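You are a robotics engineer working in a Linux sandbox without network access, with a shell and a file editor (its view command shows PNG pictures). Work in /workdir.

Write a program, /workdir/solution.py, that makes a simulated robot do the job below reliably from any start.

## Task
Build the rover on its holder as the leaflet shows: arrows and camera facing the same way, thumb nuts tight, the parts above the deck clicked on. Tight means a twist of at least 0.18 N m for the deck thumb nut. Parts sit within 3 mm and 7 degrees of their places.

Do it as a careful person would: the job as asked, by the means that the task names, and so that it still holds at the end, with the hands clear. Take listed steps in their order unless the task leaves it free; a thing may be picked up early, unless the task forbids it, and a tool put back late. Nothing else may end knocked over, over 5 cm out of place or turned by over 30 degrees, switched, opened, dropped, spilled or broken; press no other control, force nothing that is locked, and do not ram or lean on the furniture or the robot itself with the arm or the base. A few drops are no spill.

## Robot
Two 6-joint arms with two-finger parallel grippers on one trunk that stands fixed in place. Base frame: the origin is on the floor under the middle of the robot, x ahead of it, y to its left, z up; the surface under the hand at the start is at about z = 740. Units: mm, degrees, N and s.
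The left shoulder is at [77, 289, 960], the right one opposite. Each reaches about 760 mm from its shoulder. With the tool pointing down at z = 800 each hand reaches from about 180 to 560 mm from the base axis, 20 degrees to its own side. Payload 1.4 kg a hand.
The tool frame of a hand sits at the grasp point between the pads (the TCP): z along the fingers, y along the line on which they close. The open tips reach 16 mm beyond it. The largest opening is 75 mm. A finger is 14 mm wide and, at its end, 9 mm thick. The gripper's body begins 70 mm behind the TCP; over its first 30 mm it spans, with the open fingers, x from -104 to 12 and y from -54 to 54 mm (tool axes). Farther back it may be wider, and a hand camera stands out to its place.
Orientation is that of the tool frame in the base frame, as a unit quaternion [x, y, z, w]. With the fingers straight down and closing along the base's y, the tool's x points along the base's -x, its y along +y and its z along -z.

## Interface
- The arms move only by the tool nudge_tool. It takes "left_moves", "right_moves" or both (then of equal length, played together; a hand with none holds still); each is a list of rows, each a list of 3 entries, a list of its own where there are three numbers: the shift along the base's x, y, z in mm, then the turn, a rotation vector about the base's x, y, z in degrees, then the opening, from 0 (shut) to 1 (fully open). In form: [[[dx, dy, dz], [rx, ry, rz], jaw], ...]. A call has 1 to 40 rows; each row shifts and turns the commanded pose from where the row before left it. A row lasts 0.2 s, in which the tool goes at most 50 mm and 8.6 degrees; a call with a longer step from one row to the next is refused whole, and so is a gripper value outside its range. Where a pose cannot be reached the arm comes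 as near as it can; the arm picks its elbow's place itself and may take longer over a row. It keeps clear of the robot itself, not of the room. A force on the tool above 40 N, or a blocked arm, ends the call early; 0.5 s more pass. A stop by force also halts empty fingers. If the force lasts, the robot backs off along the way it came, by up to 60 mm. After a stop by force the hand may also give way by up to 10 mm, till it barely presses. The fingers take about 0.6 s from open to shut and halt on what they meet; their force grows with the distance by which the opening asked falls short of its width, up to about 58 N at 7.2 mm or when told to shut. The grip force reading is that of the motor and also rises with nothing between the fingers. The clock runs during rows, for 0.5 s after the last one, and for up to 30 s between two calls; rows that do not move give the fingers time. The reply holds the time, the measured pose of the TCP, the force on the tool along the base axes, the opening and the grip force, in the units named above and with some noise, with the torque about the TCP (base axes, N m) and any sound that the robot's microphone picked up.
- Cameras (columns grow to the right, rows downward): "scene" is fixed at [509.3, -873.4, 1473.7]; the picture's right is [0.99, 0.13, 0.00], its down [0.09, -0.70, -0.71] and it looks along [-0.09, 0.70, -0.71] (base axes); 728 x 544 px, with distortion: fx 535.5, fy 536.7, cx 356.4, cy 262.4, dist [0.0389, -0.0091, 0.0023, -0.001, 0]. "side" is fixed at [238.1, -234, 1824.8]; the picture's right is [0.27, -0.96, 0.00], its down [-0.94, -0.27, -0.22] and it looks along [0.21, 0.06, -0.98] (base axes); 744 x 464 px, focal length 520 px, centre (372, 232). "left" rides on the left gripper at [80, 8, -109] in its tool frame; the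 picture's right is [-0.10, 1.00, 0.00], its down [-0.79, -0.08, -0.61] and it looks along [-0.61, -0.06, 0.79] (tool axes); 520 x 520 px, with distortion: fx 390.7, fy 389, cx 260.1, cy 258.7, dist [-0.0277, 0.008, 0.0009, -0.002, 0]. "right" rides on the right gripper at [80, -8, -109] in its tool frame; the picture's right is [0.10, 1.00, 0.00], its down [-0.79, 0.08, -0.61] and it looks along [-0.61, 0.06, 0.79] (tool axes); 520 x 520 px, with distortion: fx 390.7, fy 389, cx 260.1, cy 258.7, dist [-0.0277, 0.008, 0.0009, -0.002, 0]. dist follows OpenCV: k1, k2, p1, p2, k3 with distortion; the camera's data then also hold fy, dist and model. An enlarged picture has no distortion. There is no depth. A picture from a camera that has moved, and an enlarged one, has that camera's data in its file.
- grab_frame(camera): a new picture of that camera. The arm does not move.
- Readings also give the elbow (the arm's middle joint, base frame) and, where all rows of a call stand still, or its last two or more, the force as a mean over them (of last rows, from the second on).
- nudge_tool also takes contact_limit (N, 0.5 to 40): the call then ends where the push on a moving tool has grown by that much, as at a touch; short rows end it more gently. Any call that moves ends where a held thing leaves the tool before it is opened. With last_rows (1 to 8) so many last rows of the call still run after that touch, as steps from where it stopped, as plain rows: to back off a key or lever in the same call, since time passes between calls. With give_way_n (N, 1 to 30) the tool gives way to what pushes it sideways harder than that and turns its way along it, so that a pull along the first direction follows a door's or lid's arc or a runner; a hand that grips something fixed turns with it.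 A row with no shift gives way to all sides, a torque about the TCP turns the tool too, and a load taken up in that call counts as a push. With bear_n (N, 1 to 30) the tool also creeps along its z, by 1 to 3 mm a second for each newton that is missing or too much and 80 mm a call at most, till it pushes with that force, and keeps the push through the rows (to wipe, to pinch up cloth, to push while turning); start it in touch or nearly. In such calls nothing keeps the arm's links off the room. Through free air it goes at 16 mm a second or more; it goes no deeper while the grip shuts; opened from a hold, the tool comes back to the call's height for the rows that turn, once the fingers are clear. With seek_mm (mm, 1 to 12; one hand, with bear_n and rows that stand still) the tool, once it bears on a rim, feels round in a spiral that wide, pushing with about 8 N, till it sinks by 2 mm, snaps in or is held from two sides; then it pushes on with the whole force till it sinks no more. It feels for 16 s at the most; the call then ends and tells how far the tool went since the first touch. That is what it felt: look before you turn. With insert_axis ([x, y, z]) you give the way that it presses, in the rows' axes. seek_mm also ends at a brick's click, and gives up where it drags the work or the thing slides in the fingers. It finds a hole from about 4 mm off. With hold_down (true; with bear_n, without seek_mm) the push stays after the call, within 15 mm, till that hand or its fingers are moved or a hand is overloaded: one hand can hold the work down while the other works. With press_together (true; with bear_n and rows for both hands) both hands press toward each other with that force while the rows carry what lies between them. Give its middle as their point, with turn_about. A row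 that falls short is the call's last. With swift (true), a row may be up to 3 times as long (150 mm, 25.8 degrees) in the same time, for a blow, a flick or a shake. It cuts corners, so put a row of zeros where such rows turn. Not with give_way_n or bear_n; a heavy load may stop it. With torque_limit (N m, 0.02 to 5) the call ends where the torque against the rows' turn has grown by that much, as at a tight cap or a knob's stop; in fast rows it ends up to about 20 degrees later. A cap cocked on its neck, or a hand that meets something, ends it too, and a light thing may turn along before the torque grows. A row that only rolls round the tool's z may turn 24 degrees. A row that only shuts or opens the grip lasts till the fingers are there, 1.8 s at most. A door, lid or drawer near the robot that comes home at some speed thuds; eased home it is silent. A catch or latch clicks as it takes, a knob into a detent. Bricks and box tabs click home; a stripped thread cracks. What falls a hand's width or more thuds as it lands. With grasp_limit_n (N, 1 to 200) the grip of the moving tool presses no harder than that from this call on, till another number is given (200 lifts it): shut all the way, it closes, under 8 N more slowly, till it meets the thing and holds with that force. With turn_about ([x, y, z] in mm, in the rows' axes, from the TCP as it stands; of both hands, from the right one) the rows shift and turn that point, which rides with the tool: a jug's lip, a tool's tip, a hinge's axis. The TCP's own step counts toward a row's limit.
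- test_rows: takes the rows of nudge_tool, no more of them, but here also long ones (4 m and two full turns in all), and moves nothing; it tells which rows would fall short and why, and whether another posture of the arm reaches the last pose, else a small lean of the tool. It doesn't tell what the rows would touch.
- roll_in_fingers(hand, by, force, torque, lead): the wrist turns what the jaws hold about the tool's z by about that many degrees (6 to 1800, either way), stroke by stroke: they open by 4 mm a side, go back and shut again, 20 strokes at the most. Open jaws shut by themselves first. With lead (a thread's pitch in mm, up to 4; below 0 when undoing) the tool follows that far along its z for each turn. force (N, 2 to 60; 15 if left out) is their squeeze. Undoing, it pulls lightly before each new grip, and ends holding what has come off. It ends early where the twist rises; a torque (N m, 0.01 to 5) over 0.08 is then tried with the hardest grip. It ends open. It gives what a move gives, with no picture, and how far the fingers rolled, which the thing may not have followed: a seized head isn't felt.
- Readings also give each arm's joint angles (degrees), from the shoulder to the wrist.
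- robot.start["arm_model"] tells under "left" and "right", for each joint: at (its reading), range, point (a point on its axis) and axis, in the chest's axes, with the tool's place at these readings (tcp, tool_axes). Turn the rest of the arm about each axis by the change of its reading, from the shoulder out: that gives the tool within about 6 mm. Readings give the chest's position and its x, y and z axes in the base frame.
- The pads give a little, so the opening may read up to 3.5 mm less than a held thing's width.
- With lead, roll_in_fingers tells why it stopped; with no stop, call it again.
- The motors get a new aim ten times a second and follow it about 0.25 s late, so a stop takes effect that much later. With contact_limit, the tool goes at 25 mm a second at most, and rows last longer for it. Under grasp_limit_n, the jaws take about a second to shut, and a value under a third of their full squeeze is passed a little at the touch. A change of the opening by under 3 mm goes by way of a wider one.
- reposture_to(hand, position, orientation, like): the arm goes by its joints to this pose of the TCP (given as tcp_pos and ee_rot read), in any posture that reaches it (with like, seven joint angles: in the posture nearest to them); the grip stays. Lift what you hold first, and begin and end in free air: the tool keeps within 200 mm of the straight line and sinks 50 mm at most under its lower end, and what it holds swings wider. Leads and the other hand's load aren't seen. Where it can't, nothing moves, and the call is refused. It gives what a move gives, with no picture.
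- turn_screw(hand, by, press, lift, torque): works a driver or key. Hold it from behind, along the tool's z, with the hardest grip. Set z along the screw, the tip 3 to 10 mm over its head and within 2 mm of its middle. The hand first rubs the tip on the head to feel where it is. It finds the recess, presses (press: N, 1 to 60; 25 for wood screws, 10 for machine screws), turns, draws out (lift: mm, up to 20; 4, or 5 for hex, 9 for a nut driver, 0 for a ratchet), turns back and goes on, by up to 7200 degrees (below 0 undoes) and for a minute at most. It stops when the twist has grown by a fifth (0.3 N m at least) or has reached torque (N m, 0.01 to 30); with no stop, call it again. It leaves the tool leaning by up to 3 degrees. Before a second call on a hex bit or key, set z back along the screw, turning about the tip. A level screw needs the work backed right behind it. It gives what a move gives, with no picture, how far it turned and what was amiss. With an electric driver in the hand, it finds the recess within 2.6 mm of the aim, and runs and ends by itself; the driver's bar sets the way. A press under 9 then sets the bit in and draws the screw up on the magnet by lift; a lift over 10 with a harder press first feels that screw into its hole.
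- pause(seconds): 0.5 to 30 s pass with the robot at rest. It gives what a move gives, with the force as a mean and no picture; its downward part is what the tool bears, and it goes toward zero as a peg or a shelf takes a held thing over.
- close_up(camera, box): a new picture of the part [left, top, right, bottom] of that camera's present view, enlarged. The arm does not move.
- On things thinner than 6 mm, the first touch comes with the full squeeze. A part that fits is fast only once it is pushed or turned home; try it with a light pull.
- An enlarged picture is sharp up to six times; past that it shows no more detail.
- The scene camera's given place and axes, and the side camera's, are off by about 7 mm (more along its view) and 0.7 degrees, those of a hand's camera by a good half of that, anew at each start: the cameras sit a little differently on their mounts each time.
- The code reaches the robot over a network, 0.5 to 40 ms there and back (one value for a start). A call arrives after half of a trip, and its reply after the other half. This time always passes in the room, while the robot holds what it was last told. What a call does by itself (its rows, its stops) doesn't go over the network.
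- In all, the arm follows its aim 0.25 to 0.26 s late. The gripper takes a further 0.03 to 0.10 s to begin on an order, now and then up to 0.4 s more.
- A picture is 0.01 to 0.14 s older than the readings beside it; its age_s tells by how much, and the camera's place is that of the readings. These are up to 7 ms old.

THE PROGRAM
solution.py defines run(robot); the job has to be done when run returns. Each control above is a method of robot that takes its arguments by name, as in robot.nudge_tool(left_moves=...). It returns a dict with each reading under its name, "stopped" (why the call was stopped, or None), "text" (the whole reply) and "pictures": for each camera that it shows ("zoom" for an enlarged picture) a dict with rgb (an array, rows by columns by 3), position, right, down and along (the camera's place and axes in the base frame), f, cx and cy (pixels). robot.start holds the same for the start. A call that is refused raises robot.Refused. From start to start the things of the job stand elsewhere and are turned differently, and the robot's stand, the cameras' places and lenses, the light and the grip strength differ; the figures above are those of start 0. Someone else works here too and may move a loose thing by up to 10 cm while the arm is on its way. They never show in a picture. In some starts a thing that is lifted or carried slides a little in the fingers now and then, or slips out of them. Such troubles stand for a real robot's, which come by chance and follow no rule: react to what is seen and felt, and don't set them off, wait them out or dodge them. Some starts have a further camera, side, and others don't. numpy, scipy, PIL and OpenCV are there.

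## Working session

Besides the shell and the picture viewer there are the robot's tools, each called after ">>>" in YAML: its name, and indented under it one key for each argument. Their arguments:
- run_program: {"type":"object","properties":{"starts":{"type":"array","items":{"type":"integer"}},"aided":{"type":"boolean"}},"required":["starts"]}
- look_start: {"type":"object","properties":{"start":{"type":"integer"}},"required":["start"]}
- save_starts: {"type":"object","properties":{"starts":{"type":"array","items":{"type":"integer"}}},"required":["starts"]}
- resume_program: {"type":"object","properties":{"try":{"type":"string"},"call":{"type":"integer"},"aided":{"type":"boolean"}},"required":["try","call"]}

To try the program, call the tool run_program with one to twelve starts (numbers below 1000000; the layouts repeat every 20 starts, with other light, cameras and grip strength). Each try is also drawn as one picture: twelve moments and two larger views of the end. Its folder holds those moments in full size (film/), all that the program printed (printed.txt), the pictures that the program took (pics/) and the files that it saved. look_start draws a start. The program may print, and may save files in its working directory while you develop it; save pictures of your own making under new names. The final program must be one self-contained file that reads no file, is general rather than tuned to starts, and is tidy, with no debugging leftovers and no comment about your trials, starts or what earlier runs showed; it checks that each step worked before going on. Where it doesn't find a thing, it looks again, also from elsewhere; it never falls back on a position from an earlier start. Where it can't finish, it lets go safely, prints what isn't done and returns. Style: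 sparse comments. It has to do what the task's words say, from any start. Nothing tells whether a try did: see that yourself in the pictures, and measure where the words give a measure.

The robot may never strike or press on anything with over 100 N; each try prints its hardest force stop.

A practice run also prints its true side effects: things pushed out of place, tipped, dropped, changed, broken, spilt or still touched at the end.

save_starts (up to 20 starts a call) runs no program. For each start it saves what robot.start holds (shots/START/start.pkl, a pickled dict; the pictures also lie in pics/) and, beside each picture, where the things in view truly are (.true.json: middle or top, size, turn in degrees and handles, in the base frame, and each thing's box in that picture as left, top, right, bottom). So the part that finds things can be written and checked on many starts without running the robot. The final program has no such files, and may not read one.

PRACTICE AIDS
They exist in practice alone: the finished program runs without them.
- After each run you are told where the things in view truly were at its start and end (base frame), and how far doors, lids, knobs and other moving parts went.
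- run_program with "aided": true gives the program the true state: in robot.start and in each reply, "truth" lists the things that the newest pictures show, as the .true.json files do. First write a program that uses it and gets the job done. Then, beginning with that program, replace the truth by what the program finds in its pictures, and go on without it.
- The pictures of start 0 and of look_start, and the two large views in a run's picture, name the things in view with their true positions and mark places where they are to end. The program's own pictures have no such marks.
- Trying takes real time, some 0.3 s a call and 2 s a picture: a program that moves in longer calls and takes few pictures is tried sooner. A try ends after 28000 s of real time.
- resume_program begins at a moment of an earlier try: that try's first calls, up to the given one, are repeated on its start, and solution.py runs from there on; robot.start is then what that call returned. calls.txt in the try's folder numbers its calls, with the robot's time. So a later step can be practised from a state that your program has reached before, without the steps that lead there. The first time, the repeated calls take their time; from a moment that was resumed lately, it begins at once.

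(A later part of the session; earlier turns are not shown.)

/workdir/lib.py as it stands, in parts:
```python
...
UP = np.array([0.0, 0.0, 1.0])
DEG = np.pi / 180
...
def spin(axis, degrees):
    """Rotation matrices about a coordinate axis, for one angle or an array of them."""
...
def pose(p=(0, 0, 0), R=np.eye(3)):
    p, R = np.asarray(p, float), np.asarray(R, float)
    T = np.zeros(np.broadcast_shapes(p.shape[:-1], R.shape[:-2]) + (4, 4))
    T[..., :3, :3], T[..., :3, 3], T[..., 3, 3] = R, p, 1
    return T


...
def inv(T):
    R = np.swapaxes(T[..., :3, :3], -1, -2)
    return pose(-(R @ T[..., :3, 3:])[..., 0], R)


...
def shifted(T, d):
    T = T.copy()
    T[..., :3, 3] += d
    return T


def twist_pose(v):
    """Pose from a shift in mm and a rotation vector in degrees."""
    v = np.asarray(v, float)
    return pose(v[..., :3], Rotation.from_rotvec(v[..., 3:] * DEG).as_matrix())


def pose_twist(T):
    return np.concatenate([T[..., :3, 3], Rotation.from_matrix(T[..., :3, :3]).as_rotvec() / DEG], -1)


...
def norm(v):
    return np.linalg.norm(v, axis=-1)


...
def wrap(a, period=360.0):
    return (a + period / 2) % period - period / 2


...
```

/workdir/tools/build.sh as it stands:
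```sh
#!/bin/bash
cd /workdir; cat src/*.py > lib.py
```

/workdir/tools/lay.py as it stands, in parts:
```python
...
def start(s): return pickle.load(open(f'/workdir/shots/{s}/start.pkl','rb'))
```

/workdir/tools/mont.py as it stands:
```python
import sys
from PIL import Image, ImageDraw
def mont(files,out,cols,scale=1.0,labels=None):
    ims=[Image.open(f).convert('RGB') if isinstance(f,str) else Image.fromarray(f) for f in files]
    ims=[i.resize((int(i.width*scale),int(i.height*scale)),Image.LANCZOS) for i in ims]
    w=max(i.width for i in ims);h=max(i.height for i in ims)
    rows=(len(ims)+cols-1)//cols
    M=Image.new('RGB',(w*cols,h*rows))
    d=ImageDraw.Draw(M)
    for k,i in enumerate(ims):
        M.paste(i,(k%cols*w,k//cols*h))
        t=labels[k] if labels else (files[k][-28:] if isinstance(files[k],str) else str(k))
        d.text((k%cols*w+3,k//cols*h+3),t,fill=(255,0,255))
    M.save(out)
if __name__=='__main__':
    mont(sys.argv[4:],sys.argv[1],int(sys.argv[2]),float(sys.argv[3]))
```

>>> run_program:
  starts: [1]

```text
start 1: the program ran to its end; ended at 71 s after 39 calls; force stops 0; side effects: none; picture: runs/008_start1/film.png
truly, at the start (base frame, mm): wheel drive middle [471.0, 313.0, 762.0], turned 142.0 degrees; wheel drive middle [505.0, 175.0, 762.0], turned -18.0 degrees; wheel drive middle [625.0, 325.0, 762.0], turned 27.0 degrees; battery pack middle [402.0, 150.0, 752.0], turned -96.0 degrees; deck spacer middle [381.0, 301.0, 760.0], turned 57.0 degrees; deck spacer middle [321.0, -143.0, 760.0], turned 103.0 degrees; deck spacer middle [456.0, 93.0, 760.0], turned -100.0 degrees; rover deck middle [425.0, -425.0, 754.0], turned -84.0 degrees; deck thumb nut middle [512.0, 20.0, 747.0], turned -69.0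 degrees; deck thumb nut middle [339.0, 24.0, 747.0], turned -2.0 degrees; deck thumb nut middle [697.0, -167.0, 747.0], turned -17.0 degrees; driver board middle [614.0, -277.0, 749.0], turned 63.0 degrees; camera mast middle [605.0, -375.0, 787.0], turned -7.0 degrees; mast camera middle [726.0, -422.0, 763.0], turned -168.0 degrees; stop button middle [532.0, -590.0, 755.0], turned 27.0 degrees; rover chassis middle [450.0, -130.0, 793.0], turned -90.0 degrees
truly, at the end (base frame, mm): wheel drive middle [471.0, 313.0, 762.0], turned 142.0 degrees; wheel drive middle [505.0, 175.0, 762.0], turned -18.0 degrees; wheel drive middle [625.0, 325.0, 762.0], turned 27.0 degrees; battery pack middle [402.0, 150.0, 752.0], turned -96.0 degrees; deck spacer middle [381.0, 301.0, 760.0], turned 57.0 degrees; deck spacer middle [321.0, -143.0, 760.0], turned 103.0 degrees; deck spacer middle [456.0, 93.0, 760.0], turned -100.0 degrees; rover deck middle [425.0, -425.0, 754.0], turned -84.0 degrees; deck thumb nut middle [512.0, 20.0, 747.0], turned -69.0 degrees; deck thumb nut middle [339.0, 24.0, 747.0], turned -2.0 degrees; deck thumb nut middle [697.0, -167.0, 747.0], turned -17.0 degrees; driver board middle [614.0, -277.0, 749.0], turned 63.0 degrees; camera mast middle [605.0, -375.0, 787.0], turned -7.0 degrees; mast camera middle [726.0, -422.0, 763.0], turned -168.0 degrees; stop button middle [532.0, -590.0, 755.0], turned 27.0 degrees; rover chassis middle [450.0, -130.0, 793.0], turned -90.0 degrees
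95 -2.13  2.52 -2.85 -2.61 -2.9 ] F None
small 54.5 e [ 0.44  1.19 -0.94  0.6   0.31  0.58] q [-2.94 -2.09  2.44 -2.8  -2.61 -2.88] F None
small 55.4 e [ 0.57  1.07 -0.78  0.36  0.53  0.6 ] q [-2.92 -1.82  2.13 -2.41 -2.68 -2.75] F None
small 56.3 e [ 0.49  1.23 -0.95  0.43  0.55  0.76] q [-2.69 -1.83  2.15 -2.33 -2.55 -2.76] F None
small 57.3 e [ 0.5   1.34 -1.04  0.56  0.69  0.77] q [-2.55 -1.79  2.09 -2.31 -2.54 -2.62] F None
small 58.2 e [ 0.27  1.12 -0.95  0.44  0.44  0.66] q [-2.17 -1.42  1.85 -2.04 -2.14 -2.36] F None
small 59.1 e [ 0.45  1.25 -1.04  0.54  0.7   0.62] q [-2.2  -1.4   1.79 -1.99 -2.25 -2.17] F None
 pause 61.7 e [ 0.44  1.32 -1.12  0.67  0.71  0.61] q [-2.19 -1.47  1.87 -2.12 -2.26 -2.16] F [-3.01, -0.09, -0.43]
time: 63.2
left_tcp_pos: [260.5, 469.2, 974.1]
left_ee_rot: [-0.005, 1.0, 0.001, 0.001]
left_contact_force: [-0.2, -0.7, 0.6]
left_mean force: [0.16, 0.09, -0.02]
left_wrist_torque: [-0.02, -0.02, -0.01]
left_finger_gap: 75.2
left_grip_force: 0.3
left_joint angles: [-34.8, 5.4, 0.0, 100.2, 74.3, 90.1, -34.2]
left_elbow: [96.8, 328.3, 1220.2]
right_tcp_pos: [445.9, -340.0, 846.1]
right_ee_rot: [-0.001, 1.0, 0.017, 0.023]
right_contact_force: [0.5, -0.8, 1.0]
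right_mean force: [-0.17, -0.02, 0.88]
right_wrist_torque: [0.07, 0.05, 0.01]
right_finger_gap: 74.9
right_grip_force: 0.1
right_joint angles: [-6.1, 38.0, 0.0, 84.3, 55.4, 87.9, -6.1]
right_elbow: [241.7, -317.6, 1170.7]
right joints allow a turn about the tool's z of: [130.0, -110.0]
chest position: [0.0, -0.0, 960.2]
chest axes: [[1.0, 0.0, 0.0], [0.0, 1.0, 0.0], [0.0, 0.0, 1.0]]
64.0 [-0.35  0.92  1.03 -2.33 -1.07 -0.92] 
left_joint angles: [-34.8, 5.4, 0.0, 100.2, 74.3, 90.1, -34.2]
left_elbow: [96.8, 328.3, 1220.2]
right_tcp_pos: [443.1, -330.2, 868.7]
right_ee_rot: [-0.005, 1.0, 0.009, 0.004]
right_contact_force: [-0.7, -0.7, -1.1]
right_wrist_torque: [-0.01, 0.01, 0.03]
right_finger_gap: 74.9
right_grip_force: 0.1
right_joint angles: [-4.4, 37.7, 0.0, 79.7, 62.2, 89.0, -5.0]
right_elbow: [241.6, -312.6, 1168.1]
chest position: [0.0, -0.0, 960.2]
chest axes: [[1.0, 0.0, 0.0], [0.0, 1.0, 0.0], [0.0, 0.0, 1.0]]
 pause 66.5 e [ 0.23 -0.89 -0.92  0.72  0.72  0.47] q [-0.23  0.89  0.92 -0.72 -0.72 -0.47] F [-0.49, -0.23, -1.04]
step 68.9 e [ 0.2   1.44 -1.32  0.77  0.65  0.73] q [ 2.8   1.56 -1.68  2.23  2.35  2.27] F [-3.62, 0.22, -0.32]
step 71.4 e [-0.06 -1.56  1.29 -0.92 -0.71 -0.55] q [-2.94 -1.44  1.71 -2.08 -2.29 -2.45] F [3.5, -0.44, -0.04]
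every row is in reach
```

```bash
cd /workdir; head -30 runs/008_start1/printed.txt
```

```text
[-0.004, 1.0, 0.003, -0.004] [432.5, -329.9, 883.2]
step 3.8 e [ 0.48  1.32 -1.28  1.3   1.34  1.14] q [ 2.52  1.68 -1.72  1.7   1.66  1.86] F None
 pause 4.8 e [ 0.27  1.07 -1.12  0.59  0.76  0.45] q [ 2.73  1.93 -1.88  2.41  2.24  2.55] F [-3.47, 0.03, -0.6]
 pause 5.8 e [ 0.27  1.05 -1.07  0.55  0.76  0.45] q [ 2.73  1.95 -1.93  2.45  2.24  2.55] F [-3.82, -0.07, -0.7]
 pause 6.8 e [ 0.27  1.02 -1.03  0.54  0.76  0.45] q [ 2.73  1.98 -1.97  2.46  2.24  2.55] F [-3.47, -0.37, -0.31]
 pause 8.4 e [ 0.27  1.12 -1.16  0.69  0.76  0.45] q [ 2.73  1.88 -1.84  2.31  2.24  2.55] F [-3.7, -0.15, -0.43]
 pause 10.9 e [ 0.21  1.08 -1.07  0.64  0.65  0.39] q [ 2.79  1.92 -1.93  2.36  2.35  2.61] F [-3.41, -0.06, -0.27]
 pause 15.4 e [ 0.22  1.02 -0.92  0.56  0.65  0.4 ] q [ 2.78  1.98 -2.08  2.44  2.35  2.6 ] F [-3.26, -0.15, -0.31]
 pause 23.9 e [ 0.21  0.99 -0.87  0.65  0.66  0.39] q [ 2.79  2.01 -2.13  2.35  2.34  2.61] F [-2.9, -0.06, -0.36]
step 24.9 e [-0.04 -1.32  0.68 -1.14 -1.59 -1.32] q [-2.96 -1.68  2.32 -1.86 -1.41 -1.68] F None
 pause 25.9 e [ 0.12 -1.07  0.52 -0.29 -0.78 -0.72] q [-3.12 -1.93  2.48 -2.71 -2.22 -2.28] F [2.97, -0.23, 0.11]
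 pause 26.9 e [ 0.12 -1.07  0.52 -0.29 -0.78 -0.72] q [-3.12 -1.93  2.48 -2.71 -2.22 -2.28] F [3.33, -0.37, 0.21]
 pause 28.0 e [ 0.13 -1.04  0.48 -0.28 -0.78 -0.72] q [-3.13 -1.96  2.52 -2.72 -2.22 -2.28] F [3.18, -0.13, 0.32]
 pause 29.5 e [ 0.16 -1.04  0.46 -0.29 -0.67 -0.57] q [-3.16 -1.96  2.54 -2.71 -2.33 -2.43] F [2.99, -0.29, 0.15]
 pause 32.0 e [ 0.15 -1.01  0.42 -0.27 -0.67 -0.58] q [-3.15 -1.99  2.58 -2.73 -2.33 -2.42] F [2.77, -0.21, 0.33]
 pause 36.5 e [ 0.15 -0.94  0.31 -0.23 -0.67 -0.58] q [-3.15 -2.06  2.69 -2.77 -2.33 -2.42] F [2.76, -0.39, 0.07]
 pause 45.1 e [ 0.15 -0.87  0.2  -0.18 -0.67 -0.58] q [-3.15 -2.13  2.8  -2.82 -2.33 -2.42] F [2.61, -0.22, 0.21]
small 46.0 e [ 0.05 -0.95  0.26 -0.27 -0.77 -0.68] q [-3.15 -2.15  2.84 -2.83 -2.33 -2.42] F None
small 46.9 e [ 0.   -1.04  0.34 -0.37 -0.86 -0.73] q [-3.2  -2.16  2.86 -2.83 -2.34 -2.47] F None
small 47.9 e [ 0.01 -1.19  0.53 -0.58 -0.5  -0.27] q [-3.31 -2.11  2.77 -2.72 -2.8  -3.03] F None
small 48.8 e [-0.08 -1.17  0.49 -0.54 -0.58 -0.25] q [-3.32 -2.23  2.91 -2.86 -2.82 -3.15] F None
small 49.8 e [-0.15 -1.23  0.54 -0.4  -0.65 -0.33] q [-3.35 -2.27  2.96 -3.1  -2.85 -3.17] F None
rev 50.7 e [-0.03  0.62 -0.87  0.25 -0.2   0.12] q [-3.07 -2.12  2.97 -3.05 -2.7  -3.02] F None
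small 51.6 e [ 0.12  0.77 -1.02  0.4  -0.05  0.27] q [-3.07 -2.12  2.97 -3.05 -2.7  -3.02] F None
small 52.6 e [ 0.18  0.9  -0.68  0.33  0.01  0.32] q [-2.98 -2.1   2.48 -2.83 -2.61 -2.92] F None
small 53.5 e [ 0.3   1.08 -0.87  0.5   0.16  0.45] q [-2.95 -2.13  2.52 -2.85 -2.61 -2.9 ] F None
small 54.5 e [ 0.44  1.19 -0.94  0.6   0.31  0.58] q [-2.94 -2.09  2.44 -2.8  -2.61 -2.88] F None
small 55.4 e [ 0.57  1.07 -0.78  0.36  0.53  0.6 ] q [-2.92 -1.82  2.13 -2.41 -2.68 -2.75] F None
small 56.3 e [ 0.49  1.23 -0.95  0.43  0.55  0.76] q [-2.69 -1.83  2.15 -2.33 -2.55 -2.76] F None
small 57.3 e [ 0.5   1.34 -1.04  0.56  0.69  0.77] q [-2.55 -1.79  2.09 -2.31 -2.54 -2.62] F None
```

```bash
cd /workdir
cat > src/40_arm.py <<'E'
# ---------------------------------------------------------------- the arms

LOWER = np.array([-148, -88, 16, -88, 2, -118.0])
UPPER = np.array([173, 118, 175, 88, 178, 118.0])
STIFFNESS = np.array([80, 80, 80, 10, 10, 10]) * DEG
FRICTION = np.array([0.2, 1.15, 0.85, 0.55, 0.65, 0.55])
LAG = np.array([0.06, 0.06, 0.06, 0.2, 0.2, 0.2])
ROW = 0.2
SPAN = 75.0
TIP = np.array([44.0, 0.0, 166.25])


def chain(side, q):
    """A point on each joint's axis, the axes, and the tool's pose, for joint angles q."""
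    q = np.moveaxis(np.asarray(q, float), -1, 0)
    turn = spin(2, side * q[0])
    base = np.broadcast_to([60.0, -300.0 * side, 960.0], turn.shape[:-1])
    shoulder = base + 20 * turn[..., 0]
    elbow = shoulder + 264 * (turn @ spin(1, q[1]))[..., 2]
    wrist = elbow + turn @ spin(1, q[1] + q[2]) @ np.array([-60.0, 0.0, 245.0])
    pitch = turn @ spin(1, q[1] + q[2] + q[3])
    hand = wrist + 74 * pitch[..., 2]
    R = pitch @ spin(0, side * (q[4] - 90)) @ spin(2, side * q[5])
    axes = [side * turn[..., 2]] + [turn[..., 1]] * 3 + [side * pitch[..., 0], side * R[..., 2]]
    return np.stack([base, shoulder, elbow, wrist, hand, hand], -2), np.stack(axes, -2), pose(hand + R @ TIP, R)


def solve(side, T):
    """Joint angles for the tool's pose; the elbow is left straight where it is out of reach."""
    R = T[..., :3, :3]
    x, y, z = np.moveaxis(T[..., :3, 3] - R @ TIP - [60.0, -300.0 * side, 960.0], -1, 0)
    turn = np.arctan2(y, x) / DEG
    M = spin(2, -turn) @ R
    pitch = wrap(np.arctan2(M[..., 0, 2], M[..., 2, 2]) / DEG - 140) + 140
    M = spin(1, -pitch) @ M
    swing = np.arctan2(-M[..., 1, 2], M[..., 2, 2]) / DEG
    roll = np.arctan2(-M[..., 0, 1], M[..., 0, 0]) / DEG
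    r, z = np.hypot(x, y) - 20 - 74 * np.sin(pitch * DEG), z - 74 * np.cos(pitch * DEG)
    upper, fore = 264.0, np.hypot(60, 245)
    bend = np.arccos(np.clip((r * r + z * z - upper ** 2 - fore ** 2) / (2 * upper * fore), -1, 1))
    lift = (np.arctan2(r, z) - np.arctan2(fore * np.sin(bend), upper + fore * np.cos(bend))) / DEG
    elbow = (bend + np.arctan2(60, 245)) / DEG
    return np.stack([side * turn, lift, elbow, pitch - lift - elbow, 90 + side * swing, side * roll], -1)


def leeway(q):
    """Degrees left to the nearest joint's end."""
    return np.minimum(q - LOWER - [0, 0, 4, 0, 0, 0], UPPER - q).min(-1)


def joint_torques(side, q, force, point):
    """Torques in N m that make up a force at a point of the hand."""
    points, axes, _ = chain(side, q)
    return np.sum(axes * np.cross(np.asarray(point)[..., None, :] - points, force), -1) / 1000


def own_weight(side, q):
    points, axes, T = chain(side, q)
    middles = [(points[..., 1, :] + points[..., 2, :]) / 2, (points[..., 2, :] + points[..., 3, :]) / 2,
               points[..., 3, :], points[..., 4, :], points[..., 4, :] + 70 * T[..., :3, 2]]
    return sum(np.sum(axes * np.cross(middle[..., None, :] - points, -UP), -1) * (np.arange(6) <= k + 1) * mass / 102
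               for k, (middle, mass) in enumerate(zip(middles, (1.4, 1.0, 0.45, 0.35, 0.9))))


def camera_pose(picture):
    U, _, V = np.linalg.svd(np.c_[picture['right'], picture['down'], picture['along']])
    return pose(picture['position'], U @ V)


class Errors:
    """How an arm differs from its readings: its stand, its joints' zeros, their flex and slack, its camera's seat."""
    SPREAD = np.r_[[8] * 3, [1] * 3, 0.01, [1.5] * 2, [3] * 3, 0.001, [0.1] * 2, [0.7] * 2, 0.1, [0.06] * 6, [4] * 3, [0.5] * 3]
    USUAL = np.r_[[0] * 12, 0, 0.1, 0.1, 0.7, 0.3, 0, [-0.1] * 6, [0] * 6]

    def __init__(self, values=USUAL):
        self.values = values
        self.zero, self.flex, self.slack = values[6:24].reshape(3, 6)
        self.stand, self.seat = twist_pose(values[:6]), twist_pose(values[24:])


class Arm:
    """One arm, driven by its joints, with each aim set ahead by what friction and damping hold back."""

    def __init__(self, robot, name):
        self.robot, self.name, self.side = robot, name, 1 if name == 'right' else -1
        self.home = pose([60, -300 * self.side, 960])
        self.errors, self.sag, self.jaw = Errors(), np.zeros(6), SPAN
        self.read(robot.start)
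        self.aim = self.q.copy()
        self.mount = inv(chain(self.side, self.q)[2]) @ camera_pose(robot.start['pictures'][name])

    def read(self, reply):
        p = reply[self.name + '_tcp_pos']
        turned = solve(self.side, pose(p, Rotation.from_quat(reply[self.name + '_ee_rot']).as_matrix()))
        q = (turned + np.delete(reply[self.name + '_joint angles'], 2)) / 2
        self.q = solve(self.side, pose(p, chain(self.side, q)[2][:3, :3]))
        self.gap, self.reply = reply[self.name + '_finger_gap'], reply

    def strain(self):
        return np.clip((self.aim - self.q - self.sag) / FRICTION, -1, 1)

    def offsets(self, q, strain, errors):
        return errors.zero + errors.flex * own_weight(self.side, q) + errors.slack * strain

    def tool_at(self, q, strain=0.0, errors=None):
        errors = errors or self.errors
        T = chain(self.side, q + self.offsets(q, strain, errors))[2]
        return self.home @ errors.stand @ inv(self.home) @ T

    def joints_for(self, T, strain=0.0):
        true = solve(self.side, self.home @ inv(self.errors.stand) @ inv(self.home) @ T)
        return true - self.offsets(true - self.offsets(true, strain, self.errors), strain, self.errors)

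    @property
    def tool(self):
        return self.tool_at(self.q, self.strain())

    @property
    def camera(self):
        return self.mount @ self.errors.seat

    def send(self, aims, **options):
        """Play joint aims, one for each row, split where a row would be too long."""
        path = [self.aim]
        for aim in np.clip(aims, LOWER + 0.2, UPPER - 0.2):
            step = pose_twist(inv(chain(self.side, path[-1])[2]) @ chain(self.side, aim)[2])
            path += list(np.linspace(path[-1], aim, 2 + int(max(norm(step[:3]) / 47, norm(step[3:]) / 8.2)))[1:])
        T = chain(self.side, path)[2]
        shifts = np.diff(T[:, :3, 3], axis=0)
        turns = Rotation.from_matrix(T[1:, :3, :3] @ T[:-1, :3, :3].transpose(0, 2, 1)).as_rotvec() / DEG
        rows = [[s, t, self.jaw / SPAN] for s, t in zip(shifts.tolist(), turns.tolist())]
        for first in range(0, len(rows), 40):
            self.read(self.robot.nudge_tool(**{self.name + '_moves': rows[first:first + 40]}, **options))
            self.aim = path[min(first + 40, len(rows))]
            if self.reply['stopped']:
                self.aim = self.q.copy()
                return False
        return True

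    def follow(self, path, extra=0.0, hold=2, still=0.06):
        """Run through joint angles, one for each row; extra is added to the aims, to push."""
        path = np.vstack([self.q, path])
        steps = np.diff(path, axis=0)
        moving = np.abs(path - self.q).max(0) > still
        ways = np.sign(steps) * moving
        for k in range(1, len(ways)):
            ways[k] = np.where(np.abs(steps[k]) < 0.01, ways[k - 1], ways[k])
        aims = path[1:] + self.sag + FRICTION * ways + extra
        done = self.send(np.vstack([aims + steps * LAG / ROW] + [aims[-1]] * hold))
        if done and hold and not np.any(extra):
            slid = ways[-1] * (self.q - path[max(0, len(path) - 5)]) > 0.25
            self.sag += slid * 0.7 * np.clip(path[-1] - self.q, -0.6, 0.6)
        return done
E
cat > solution.py <<'E'
import sys; sys.path[:0]=['/workdir','/workdir/tools']
from lib import *
np.set_printoptions(suppress=True,precision=2,linewidth=170)
def run(robot):
    a=Arm(robot,'right'); rng=np.random.default_rng(0)
    def line(T,n,hold=2,show=''):
        T0=chain(1,a.q)[2]; d=pose_twist(inv(T0)@T)
        a.follow(solve(1,T0@twist_pose(np.linspace(0,1,n+1)[1:,None]*d)),hold=hold)
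        e=chain(1,a.q)[2][:3,3]-T[:3,3]
        if show: print(show,e,'dq',a.q-solve(1,T),'sag',a.sag)
        return e
    for p,yaw in (((440,-330,900.),0),((480,-100,900.),90)):
        T=pose(p,spin(2,yaw)@np.diag([-1.,1,-1])); 
        line(shifted(T,[0,0,30]),14,show='far')
        for k in range(6):
            T1=shifted(T,[*rng.uniform(-1.5,1.5,2),0])
            line(shifted(T,[0,0,10]),2,show='  up')
            line(T1,3,show='down')
            line(T1,1,show='   fix')
            line(T1,1,show='   fix')
            line(shifted(T1,[0,0,-3]),2,show='   3mm')
E
tools/build.sh
```

```text
(no output)
```

>>> run_program:
  starts: [1]

```text
start 1: the program ran to its end; ended at 87 s after 62 calls; force stops 0; side effects: none; picture: runs/009_start1/film.png
truly, at the start (base frame, mm): wheel drive middle [471.0, 313.0, 762.0], turned 142.0 degrees; wheel drive middle [505.0, 175.0, 762.0], turned -18.0 degrees; wheel drive middle [625.0, 325.0, 762.0], turned 27.0 degrees; battery pack middle [402.0, 150.0, 752.0], turned -96.0 degrees; deck spacer middle [381.0, 301.0, 760.0], turned 57.0 degrees; deck spacer middle [321.0, -143.0, 760.0], turned 103.0 degrees; deck spacer middle [456.0, 93.0, 760.0], turned -100.0 degrees; rover deck middle [425.0, -425.0, 754.0], turned -84.0 degrees; deck thumb nut middle [512.0, 20.0, 747.0], turned -69.0 degrees; deck thumb nut middle [339.0, 24.0, 747.0], turned -2.0 degrees; deck thumb nut middle [697.0, -167.0, 747.0], turned -17.0 degrees; driver board middle [614.0, -277.0, 749.0], turned 63.0 degrees; camera mast middle [605.0, -375.0, 787.0], turned -7.0 degrees; mast camera middle [726.0, -422.0, 763.0], turned -168.0 degrees; stop button middle [532.0, -590.0, 755.0], turned 27.0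 degrees; rover chassis middle [450.0, -130.0, 793.0], turned -90.0 degrees
truly, at the end (base frame, mm): wheel drive middle [471.0, 313.0, 762.0], turned 142.0 degrees; wheel drive middle [505.0, 175.0, 762.0], turned -18.0 degrees; wheel drive middle [625.0, 325.0, 762.0], turned 27.0 degrees; battery pack middle [402.0, 150.0, 752.0], turned -96.0 degrees; deck spacer middle [381.0, 301.0, 760.0], turned 57.0 degrees; deck spacer middle [321.0, -143.0, 760.0], turned 103.0 degrees; deck spacer middle [456.0, 93.0, 760.0], turned -100.0 degrees; rover deck middle [425.0, -425.0, 754.0], turned -84.0 degrees; deck thumb nut middle [512.0, 20.0, 747.0], turned -69.0 degrees; deck thumb nut middle [339.0, 24.0, 747.0], turned -2.0 degrees; deck thumb nut middle [697.0, -167.0, 747.0], turned -17.0 degrees; driver board middle [614.0, -277.0, 749.0], turned 63.0 degrees; camera mast middle [605.0, -375.0, 787.0], turned -7.0 degrees; mast camera middle [726.0, -422.0, 763.0], turned -168.0 degrees; stop button middle [532.0, -590.0, 755.0], turned 27.0 degrees; rover chassis middle [450.0, -130.0, 793.0], turned -90.0 degrees
71 -0.03  0.04]
   fix [3.71 2.77 3.9 ] dq [ 0.03 -0.06 -0.88 -0.29 -0.1  -0.06] sag [-0.08 -0.82 -0.34  0.71  0.04  0.04]
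   fix [ 0.11 -0.73 -3.1 ] dq [-0.04  0.49 -0.15  0.08  0.11 -0.09] sag [-0.08 -1.17 -0.24  0.65  0.04  0.04]
   3mm [-1.69 -0.73  4.8 ] dq [-0.06 -0.89  0.5   0.21 -0.24 -0.06] sag [-0.08 -0.75 -0.59  0.5   0.21  0.04]
  up [16.4  8.6  8.2] dq [-0.01 -0.51 -1.12 -3.39  0.26  0.07] sag [-0.08 -0.39 -0.17  0.5   0.03 -0.02]
down [-2.19 -0.92 -6.9 ] dq [-0.04  0.42  0.86 -0.33 -0.22  0.05] sag [-0.08 -0.68 -0.59  0.73  0.18 -0.02]
   fix [4.01 0.48 5.  ] dq [-0.18 -0.43 -0.44 -0.44  0.05  0.05] sag [-0.08 -0.38 -0.28  0.73  0.14 -0.02]
   fix [-0.19 -0.52 -1.4 ] dq [-0.08 -0.02  0.36 -0.22 -0.09 -0.03] sag [-0.08 -0.36 -0.53  0.73  0.14 -0.02]
   3mm [0.91 0.08 2.4 ] dq [ 0.02  0.16 -0.83  0.49  0.2   0.11] sag [-0.08 -0.36 -0.53  0.73  0.01 -0.02]
  up [15.   8.1  5.1] dq [-0.15 -0.4  -0.69 -3.44 -0.23  0.08] sag [-0.08 -0.36 -0.11  0.73  0.17 -0.02]
down [-2.8  -2.57 -2.8 ] dq [ 0.    0.37  0.11  0.73  0.26 -0.23] sag [-0.08 -0.36 -0.19  0.31 -0.02  0.14]
   fix [ 0.1  -0.17 -1.2 ] dq [-0.13  0.12  0.01 -0.1  -0.26  0.27] sag [-0.08 -0.36 -0.19  0.39  0.17 -0.05]
   fix [-1.1  -0.97  0.9 ] dq [-0.05  0.04 -0.26  0.54 -0.03  0.08] sag [-0.08 -0.36 -0.19  0.01  0.17 -0.05]
   3mm [-0.3  -1.47 -4.4 ] dq [-0.17 -0.12  1.23 -0.89 -0.08  0.01] sag [-0.08 -0.28 -0.61  0.43  0.17 -0.05]
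  up [17.7 10.   6.4] dq [-0.   -0.01 -1.67 -3.47  0.09  0.09] sag [-0.08 -0.27 -0.19  0.85  0.17 -0.05]
down [-5.18 -3.37 -3.3 ] dq [-0.12  0.41  0.14  1.21 -0.23  0.05] sag [-0.08 -0.56 -0.29  0.85  0.32 -0.05]
   fix [ 0.72 -0.47  2.4 ] dq [ 0.04 -0.1  -0.32  0.2   0.41  0.13] sag [-0.08 -0.49 -0.07  0.7   0.04 -0.05]
   fix [-4.78 -1.97 -8.1 ] dq [-0.03  0.32  1.37 -0.13 -0.31  0.1 ] sag [-0.08 -0.71 -0.49  0.8   0.25 -0.05]
   3mm [ 1.82 -0.47  3.  ] dq [-0.11 -0.07 -0.57  0.19  0.15  0.07] sag [-0.08 -0.66 -0.09  0.67  0.15 -0.05]
  up [15.1  8.8  7.6] dq [-0.06 -0.36 -1.34 -3.   -0.19  0.03] sag [-0.08 -0.41  0.33  1.09  0.28 -0.05]
down [-2.91 -2.84 -6.7 ] dq [-0.05  0.43  0.9   0.    0.22  0.08] sag [-0.08 -0.41 -0.09  1.08  0.13 -0.05]
   fix [3.59 1.46 2.4 ] dq [-0.07  0.08 -0.77 -0.28 -0.01  0.06] sag [-0.08 -0.46  0.33  1.08  0.13 -0.05]
   fix [-2.01 -1.24 -4.  ] dq [0.03 0.43 0.21 0.26 0.11 0.03] sag [-0.08 -0.46  0.18  0.9   0.13 -0.05]
   3mm [-3.91 -3.64 -2.7 ] dq [-0.17 -0.15  1.01  0.34 -0.07  0.01] sag [-0.08 -0.36 -0.24  0.66  0.13 -0.05]
```

```bash
cd /workdir; cat runs/009_start1/printed.txt | head -32
```

```text
far [-0.6  1.5 -0.5] dq [ 0.01  0.07  0.03  0.13 -0.42  0.22] sag [-0.01 -0.05 -0.02 -0.09  0.29 -0.16]
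  up [ 1.9 -2.4 -2.2] dq [-0.15  0.11  0.26 -0.8   0.36 -0.26] sag [-0.01 -0.13 -0.2   0.33  0.04  0.03]
down [-0.41  0.69 -0.8 ] dq [ 0.06  0.03  0.15 -0.07 -0.1  -0.05] sag [-0.01 -0.15 -0.31  0.38  0.12  0.03]
   fix [-0.91 -0.91  0.3 ] dq [-0.07  0.   -0.04  0.24  0.12 -0.18] sag [-0.01 -0.15 -0.31  0.21  0.12  0.03]
   fix [-0.01  0.29  0.4 ] dq [ 0.01 -0.07  0.01  0.01 -0.11 -0.1 ] sag [-0.01 -0.15 -0.31  0.21  0.12  0.03]
   3mm [ 0.19 -1.21  0.7 ] dq [-0.03 -0.02 -0.13  0.09  0.32 -0.04] sag [-0.01 -0.15 -0.22  0.15 -0.11  0.03]
  up [-1.7  0.9  1.2] dq [ 0.03  0.05 -0.27  0.71 -0.2   0.03] sag [-0.01 -0.18 -0.03 -0.27  0.03  0.03]
down [-0.12 -1.45 -3.9 ] dq [-0.14  0.18  0.61 -0.75  0.11 -0.25] sag [ 0.09 -0.18 -0.45  0.15 -0.05  0.2 ]
   fix [-0.02  1.75  0.7 ] dq [ 0.16  0.06 -0.24  0.29 -0.21  0.06] sag [-0.02 -0.18 -0.28 -0.06  0.1   0.16]
   fix [ 1.58 -1.05  0.4 ] dq [-0.01  0.1  -0.3  -0.08  0.31  0.09] sag [-0.02 -0.18 -0.28 -0.   -0.12  0.16]
   3mm [ 0.08  0.35 -1.2 ] dq [-0.02  0.06  0.17 -0.23 -0.21 -0.13] sag [-0.02 -0.18 -0.4   0.16  0.03  0.16]
  up [ 1.2 -0.3  4.8] dq [-0.02 -0.03 -1.08  0.89  0.05  0.04] sag [-0.02 -0.18  0.02 -0.26 -0.    0.13]
down [ 0.26 -0.64 -0.7 ] dq [-0.13 -0.24  0.49 -0.57 -0.06  0.09] sag [-0.02 -0.02 -0.33  0.14 -0.    0.13]
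   fix [-0.64 -0.94  0.4 ] dq [-0.1  -0.04 -0.    0.15  0.11  0.01] sag [-0.02 -0.02 -0.33  0.04 -0.    0.13]
   fix [-0.14 -0.24  0.8 ] dq [-0.09 -0.11 -0.01  0.07 -0.11  0.02] sag [-0.02 -0.02 -0.33  0.04 -0.    0.13]
   3mm [ 0.96 -1.14  0.3 ] dq [-0.12 -0.1   0.03 -0.26  0.1  -0.01] sag [-0.02 -0.02 -0.35  0.22 -0.    0.13]
  up [-1.7 -0.2  1. ] dq [-0.14  0.19 -0.43  0.84 -0.19  0.07] sag [-0.02 -0.15 -0.05 -0.2   0.13  0.13]
down [ 1.28 -0.19 -1.9 ] dq [ 0.01  0.1   0.23 -0.6   0.1   0.12] sag [-0.03 -0.22 -0.21  0.22  0.06  0.13]
   fix [-1.42 -0.19  0.4 ] dq [-0.11 -0.12  0.14  0.2  -0.16 -0.  ] sag [-0.03 -0.22 -0.21  0.08  0.17  0.13]
   fix [ 1.78 -1.29  1.  ] dq [-0.05  0.02 -0.33 -0.08  0.31  0.06] sag [-0.03 -0.22  0.02  0.13 -0.04  0.13]
   3mm [-1.32 -0.39 -0.5 ] dq [-0.17  0.05  0.09  0.19 -0.25 -0.07] sag [-0.03 -0.22 -0.04 -0.    0.13  0.13]
  up [-1.7 -0.7  0.2] dq [ 0.01 -0.14  0.23  0.17  0.33  0.12] sag [-0.03 -0.12 -0.2  -0.12 -0.1   0.13]
down [1.67 0.39 0.1 ] dq [-0.08 -0.15  0.13 -0.5  -0.39 -0.08] sag [-0.03 -0.02 -0.29  0.23  0.17  0.13]
   fix [-0.73 -1.21  1.6 ] dq [-0.14 -0.1  -0.19  0.39  0.11 -0.03] sag [-0.03 -0.02 -0.16 -0.04  0.1   0.13]
   fix [ 0.17 -0.31 -1.3 ] dq [-0.12 -0.07  0.38 -0.46 -0.22 -0.12] sag [-0.03 -0.02 -0.43  0.28  0.25  0.13]
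   3mm [ 0.37 -0.91  1.4 ] dq [-0.09 -0.22 -0.01 -0.04  0.1   0.02] sag [-0.03 -0.02 -0.43  0.28  0.18  0.13]
  up [-0.7 -0.7  2.2] dq [-0.17  0.03 -0.51  0.7  -0.16 -0.07] sag [ 0.09 -0.02 -0.07 -0.14  0.29  0.18]
down [ 0.85 -0.01 -0.8 ] dq [ 0.1  -0.17  0.39 -0.61  0.26  0.2 ] sag [ 0.09  0.1  -0.35  0.28  0.11  0.18]
   fix [-0.75  0.29  1.1 ] dq [-0.01  0.12 -0.39  0.6  -0.09 -0.01] sag [ 0.09  0.02 -0.07 -0.14  0.17  0.18]
   fix [0.85 0.29 0.2 ] dq [ 0.13 -0.09  0.06 -0.24  0.21  0.08] sag [ 0.09  0.02 -0.11  0.03  0.03  0.18]
   3mm [ 0.05  0.09 -1.  ] dq [-0.04  0.05  0.14 -0.19 -0.11  0.07] sag [ 0.09  0.02 -0.21  0.17  0.1   0.18]
far [49.1 30.6  4.8] dq [  0.27   0.14  -0.97 -12.93   0.1   -0.91] sag [-0.1  -0.08  0.21  0.17  0.1   0.6 ]
```

```bash
cd /workdir; cat > solution.py <<'E'
import sys,pickle; sys.path[:0]=['/workdir','/workdir/tools']
from lib import *
np.set_printoptions(suppress=True,precision=2,linewidth=170)
def run(robot):
    a=Arm(robot,'right'); rng=np.random.default_rng(0); log=[]
    def send(A):
        q0,a0=a.q.copy(),a.aim.copy(); a.send(np.array(A)); log.append((q0,a0,np.array(A),a.q.copy(),a.reply['time']))
    T=pose((440,-330,900.),np.diag([-1.,1,-1])); q0=solve(1,T)
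    a.follow(np.linspace(a.q,q0,16)[1:])
    s=np.array([1,1,-1,1,-1,1.])
    for name,m in (('all',np.ones(6)),('wrist',np.array([0,0,0,1,1,1.]))):
      for sg in (1,-1):
        for back,hold in ((0.8,2),(0.8,5),(1.6,5)):
            E=[]
            for k in range(5):
                t=q0+rng.uniform(-.3,.3,6); t=np.where(m,t,a.q); d=sg*s*m
                send([t-d*(FRICTION+back)]*2+[t+d*FRICTION]*hold); E.append((a.q-t)*sg*s)
            print(name,sg,back,hold,'over',np.mean(E,0),'sd',np.std(E,0))
    for k in range(60):
        d=rng.choice([-1,1],6); step=rng.uniform(0,1.0,6)*rng.choice([.5,1])
        send([a.q+d*(FRICTION+step)]*4)
    pickle.dump(log,open('log.pkl','wb'))
E
tools/build.sh
```

```text
(no output)
```

>>> run_program:
  starts: [1]

```text
start 1: the program ran to its end; ended at 189 s after 121 calls; force stops 0; side effects: none; picture: runs/010_start1/film.png
truly, at the start (base frame, mm): wheel drive middle [471.0, 313.0, 762.0], turned 142.0 degrees; wheel drive middle [505.0, 175.0, 762.0], turned -18.0 degrees; wheel drive middle [625.0, 325.0, 762.0], turned 27.0 degrees; battery pack middle [402.0, 150.0, 752.0], turned -96.0 degrees; deck spacer middle [381.0, 301.0, 760.0], turned 57.0 degrees; deck spacer middle [321.0, -143.0, 760.0], turned 103.0 degrees; deck spacer middle [456.0, 93.0, 760.0], turned -100.0 degrees; rover deck middle [425.0, -425.0, 754.0], turned -84.0 degrees; deck thumb nut middle [512.0, 20.0, 747.0], turned -69.0 degrees; deck thumb nut middle [339.0, 24.0, 747.0], turned -2.0 degrees; deck thumb nut middle [697.0, -167.0, 747.0], turned -17.0 degrees; driver board middle [614.0, -277.0, 749.0], turned 63.0 degrees; camera mast middle [605.0, -375.0, 787.0], turned -7.0 degrees; mast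 camera middle [726.0, -422.0, 763.0], turned -168.0 degrees; stop button middle [532.0, -590.0, 755.0], turned 27.0 degrees; rover chassis middle [450.0, -130.0, 793.0], turned -90.0 degrees
truly, at the end (base frame, mm): wheel drive middle [471.0, 313.0, 762.0], turned 142.0 degrees; wheel drive middle [505.0, 175.0, 762.0], turned -18.0 degrees; wheel drive middle [625.0, 325.0, 762.0], turned 27.0 degrees; battery pack middle [402.0, 150.0, 752.0], turned -96.0 degrees; deck spacer middle [381.0, 301.0, 760.0], turned 57.0 degrees; deck spacer middle [321.0, -143.0, 760.0], turned 103.0 degrees; deck spacer middle [456.0, 93.0, 760.0], turned -100.0 degrees; rover deck middle [425.0, -425.0, 754.0], turned -84.0 degrees; deck thumb nut middle [512.0, 20.0, 747.0], turned -69.0 degrees; deck thumb nut middle [339.0, 24.0, 747.0], turned -2.0 degrees; deck thumb nut middle [697.0, -167.0, 747.0], turned -17.0 degrees; driver board middle [614.0, -277.0, 749.0], turned 63.0 degrees; camera mast middle [605.0, -375.0, 787.0], turned -7.0 degrees; mast camera middle [726.0, -422.0, 763.0], turned -168.0 degrees; stop button middle [532.0, -590.0, 755.0], turned 27.0 degrees; rover chassis middle [450.0, -130.0, 793.0], turned -90.0 degrees
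all 1 0.8 2 over [-0.36  0.15 -0.12 -0.02 -0.03 -0.28] sd [0.02 0.2  0.55 0.37 0.06 0.13]
all 1 0.8 5 over [-0.22  0.05  0.06  0.32 -0.01 -0.06] sd [0.07 0.13 0.3  0.25 0.09 0.13]
all 1 1.6 5 over [-0.25 -0.15 -0.02  0.22  0.01 -0.23] sd [0.16 0.26 0.33 0.12 0.16 0.13]
all -1 0.8 2 over [-0.03 -0.44 -0.14 -0.27  0.08 -0.02] sd [0.01 0.09 0.27 0.23 0.05 0.14]
all -1 0.8 5 over [ 0.11 -0.26  0.05 -0.03 -0.01  0.22] sd [0.11 0.1  0.32 0.18 0.12 0.08]
all -1 1.6 5 over [ 0.04 -0.5   0.04  0.04 -0.    0.04] sd [0.07 0.18 0.25 0.21 0.09 0.15]
wrist 1 0.8 2 over [ 0.01  0.03  0.01  0.07 -0.03 -0.24] sd [0.02 0.04 0.06 0.28 0.08 0.07]
wrist 1 0.8 5 over [ 0.04  0.    0.    0.21 -0.05 -0.04] sd [0.05 0.06 0.11 0.17 0.15 0.08]
wrist 1 1.6 5 over [-0.03 -0.01 -0.    0.24  0.08 -0.08] sd [0.05 0.04 0.05 0.27 0.18 0.11]
wrist -1 0.8 2 over [-0.   -0.03 -0.04 -0.34 -0.05 -0.  ] sd [0.08 0.08 0.1  0.25 0.15 0.11]
wrist -1 0.8 5 over [-0.01  0.04  0.03 -0.08 -0.02  0.06] sd [0.02 0.03 0.04 0.21 0.1  0.07]
wrist -1 1.6 5 over [ 0.02 -0.03 -0.03 -0.25 -0.01  0.04] sd [0.06 0.09 0.12 0.18 0.05 0.1 ]
```

```bash
cd /workdir; cat > tools/plot.py <<'E'
import numpy as np,cv2
def plot(series,size=(420,300),title=''):
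    W,H=size; im=np.full((H,W,3),255,'u1'); A=np.vstack([np.c_[x,y] for x,y in series]); lo,hi=A.min(0),A.max(0); pad=(hi-lo)*.06+1e-9; lo=lo-pad;hi=hi+pad
    f=lambda x,y:(int(40+(x-lo[0])/(hi[0]-lo[0])*(W-45)),int(H-20-(y-lo[1])/(hi[1]-lo[1])*(H-35)))
    for d in (0,1):
        st=10**np.floor(np.log10((hi-lo)[d]/2)); st*=1 if (hi-lo)[d]/st<9 else 2
        for t in np.arange(np.ceil(lo[d]/st),hi[d]/st)*st:
            a,b=(f(t,lo[1]),f(t,hi[1])) if d==0 else (f(lo[0],t),f(hi[0],t)); cv2.line(im,a,b,(225,225,225))
            cv2.putText(im,f'{t:.4g}',(a[0]-10,H-5) if d==0 else (0,a[1]+4),0,.35,(0,0,0))
    for k,(X,Y) in enumerate(series):
        for x,y in zip(X,Y): cv2.circle(im,f(x,y),2,[(220,0,0),(0,0,220),(0,160,0),(200,120,0),(160,0,160),(0,0,0)][k%6],-1)
    cv2.putText(im,title,(45,12),0,.45,(0,0,0)); return im
E
./py -c "
from dv import *
from plot import plot
L=pickle.load(open('runs/010_start1/log.pkl','rb'))
ims=[]
for j in range(6):
    q=np.array([l[3][j] for l in L]); q0=np.array([l[0][j] for l in L]); a=np.array([l[2][-1][j] for l in L]); mv=(np.abs(q-q0)>.1)|(np.arange(len(L))<30)|((np.arange(len(L))<60)&(j>2))
    k=np.arange(len(L))
    ims.append(plot([(q[m],(a-q)[m]) for m in (mv&(k<60),mv&(k>=60),~mv&(k>=60)) if m.any()],(560,400),f'J{j+1} e vs q'))
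mont(ims,'v/a.png',3,1,['']*6)
"
```

```text
(no output)
```

View /workdir/v/a.png

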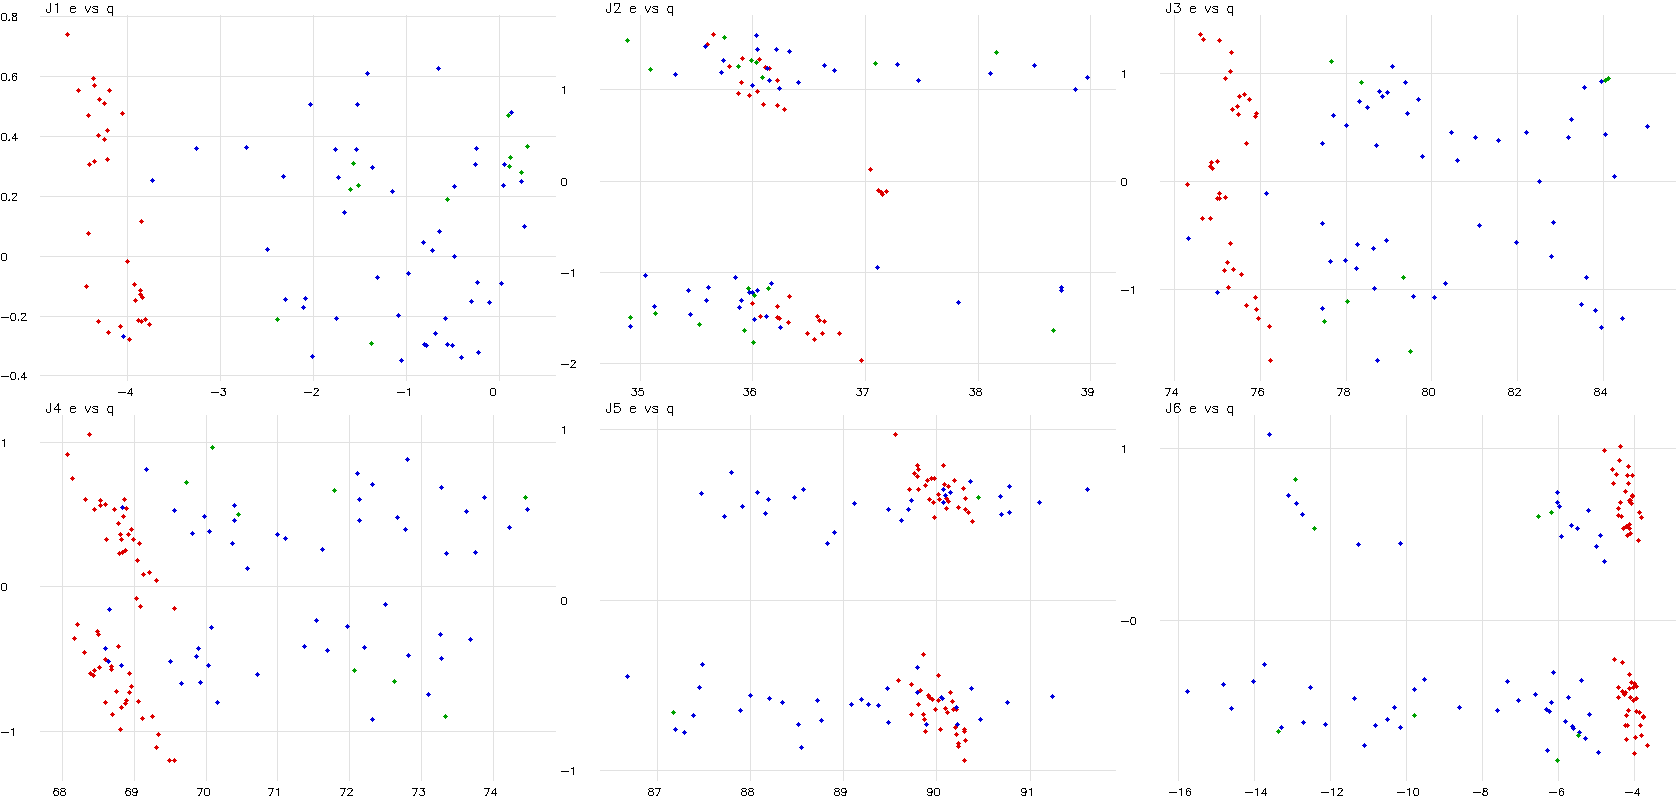

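```bash
cd /workdir; ./py -c "
from dv import *
L=pickle.load(open('runs/010_start1/log.pkl','rb'))
R=[]
for g in range(12):
    E=np.array([l[2][-1]-l[3] for l in L[5*g:5*g+5]]); E=E-E.mean(0); q=L[5*g][3]
    D=np.array([np.r_[chain(1,q+e)[2][:3,3]-chain(1,q)[2][:3,3],pose_twist(chain(1,q+e)[2]@inv(chain(1,q)[2]))[3:]] for e in E])
    print(g,D.std(0)); R.append(E)
R=np.vstack(R[:6]); print(np.corrcoef(R.T))
for l in L[5:15]: print(l[2][0]-l[0],l[2][-1]-l[0],l[2][-1]-l[3])
"
```

```text
0 [1.18 0.39 1.63 0.07 0.26 0.12]
1 [0.78 0.52 1.32 0.1  0.2  0.1 ]
2 [0.95 0.96 0.46 0.15 0.09 0.1 ]
3 [0.39 0.23 1.2  0.05 0.05 0.13]
4 [1.01 0.74 1.66 0.12 0.24 0.05]
5 [0.22 0.51 0.33 0.08 0.15 0.08]
6 [1.21 0.21 0.32 0.08 0.31 0.09]
7 [1.05 0.22 0.18 0.14 0.2  0.12]
8 [1.3  0.3  0.22 0.17 0.29 0.05]
9 [1.18 0.33 0.3  0.15 0.25 0.08]
10 [0.94 0.28 0.23 0.09 0.23 0.06]
11 [0.87 0.33 0.26 0.06 0.18 0.12]
[[ 1.    0.21 -0.34  0.21  0.29  0.64]
 [ 0.21  1.   -0.56  0.53 -0.01  0.31]
 [-0.34 -0.56  1.   -0.91  0.01 -0.29]
 [ 0.21  0.53 -0.91  1.   -0.01  0.27]
 [ 0.29 -0.01  0.01 -0.01  1.    0.34]
 [ 0.64  0.31 -0.29  0.27  0.34  1.  ]]
[-0.63 -2.27  0.64 -1.45  1.37 -1.43] [ 0.57  0.83 -1.86  0.45 -0.73  0.47] [ 0.51  1.25 -0.82  0.1  -0.59  0.85]
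[-0.81 -1.55  2.15 -2.02  1.54 -1.05] [ 0.39  1.55 -0.35 -0.12 -0.56  0.85] [ 0.39  1.24 -1.07  0.56 -0.84  0.53]
[-0.75 -2.19  1.1  -1.02  1.05 -1.19] [ 0.45  0.91 -1.4   0.88 -1.05  0.71] [ 0.42  0.98 -0.34 -0.15 -0.62  0.47]
[-1.09 -1.83  2.4  -2.44  1.87 -1.77] [ 0.11  1.27 -0.1  -0.54 -0.23  0.13] [ 0.31  1.09 -0.58  0.23 -0.59  0.53]
[-0.74 -2.41  1.72 -1.34  1.12 -1.37] [ 0.46  0.69 -0.78  0.56 -0.98  0.53] [ 0.47  0.94 -1.14  0.4  -0.67  0.65]
[-1.49 -2.93  1.94 -2.43  2.27 -1.68] [ 0.51  0.97 -1.36  0.27 -0.63  1.02] [ 0.4   0.84 -0.35  0.18 -0.5   0.7 ]
[-1.72 -2.61  3.12 -2.8   2.6  -1.85] [ 0.28  1.29 -0.18 -0.1  -0.3   0.85] [ 0.32  1.23 -0.75  0.32 -0.79  0.62]
[-1.54 -2.66  2.63 -2.18  2.11 -2.04] [ 0.46  1.24 -0.67  0.52 -0.79  0.66] [ 0.32  1.32 -0.82  0.25 -0.59  0.84]
[-1.37 -2.87  2.64 -2.41  2.26 -1.99] [ 0.63  1.03 -0.66  0.29 -0.64  0.71] [ 0.47  1.49 -1.19  0.36 -0.86  0.73]
[-1.85 -2.24  2.09 -2.08  1.79 -2.01] [ 0.15  1.66 -1.21  0.62 -1.11  0.69] [ 0.74  1.6  -1.26  0.54 -0.47  1.01]
```

```bash
cd /workdir; cat > solution.py <<'E'
import sys,pickle; sys.path[:0]=['/workdir','/workdir/tools']
from lib import *
np.set_printoptions(suppress=True,precision=2,linewidth=170)
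def run(robot):
    a=Arm(robot,'right'); rng=np.random.default_rng(0); log=[]
    def send(A):
        a.send(np.array(A)); log.append((a.aim.copy(),a.q.copy(),a.reply))
    T=pose((300,-330,900.),np.diag([-1.,1,-1])); q0=solve(1,T)
    a.follow(np.linspace(a.q,q0,16)[1:],hold=5); send([a.q]*8); T=chain(1,a.q)[2]
    for ax in (2,0):
      for z in list(np.arange(0,-2.6,-.25))+list(np.arange(-2.25,2.6,.25))+[0]:
        send([solve(1,shifted(T,np.eye(3)[ax]*z))]*12)
    pickle.dump(log,open('log.pkl','wb'))
E
tools/build.sh
```

```text
(no output)
```

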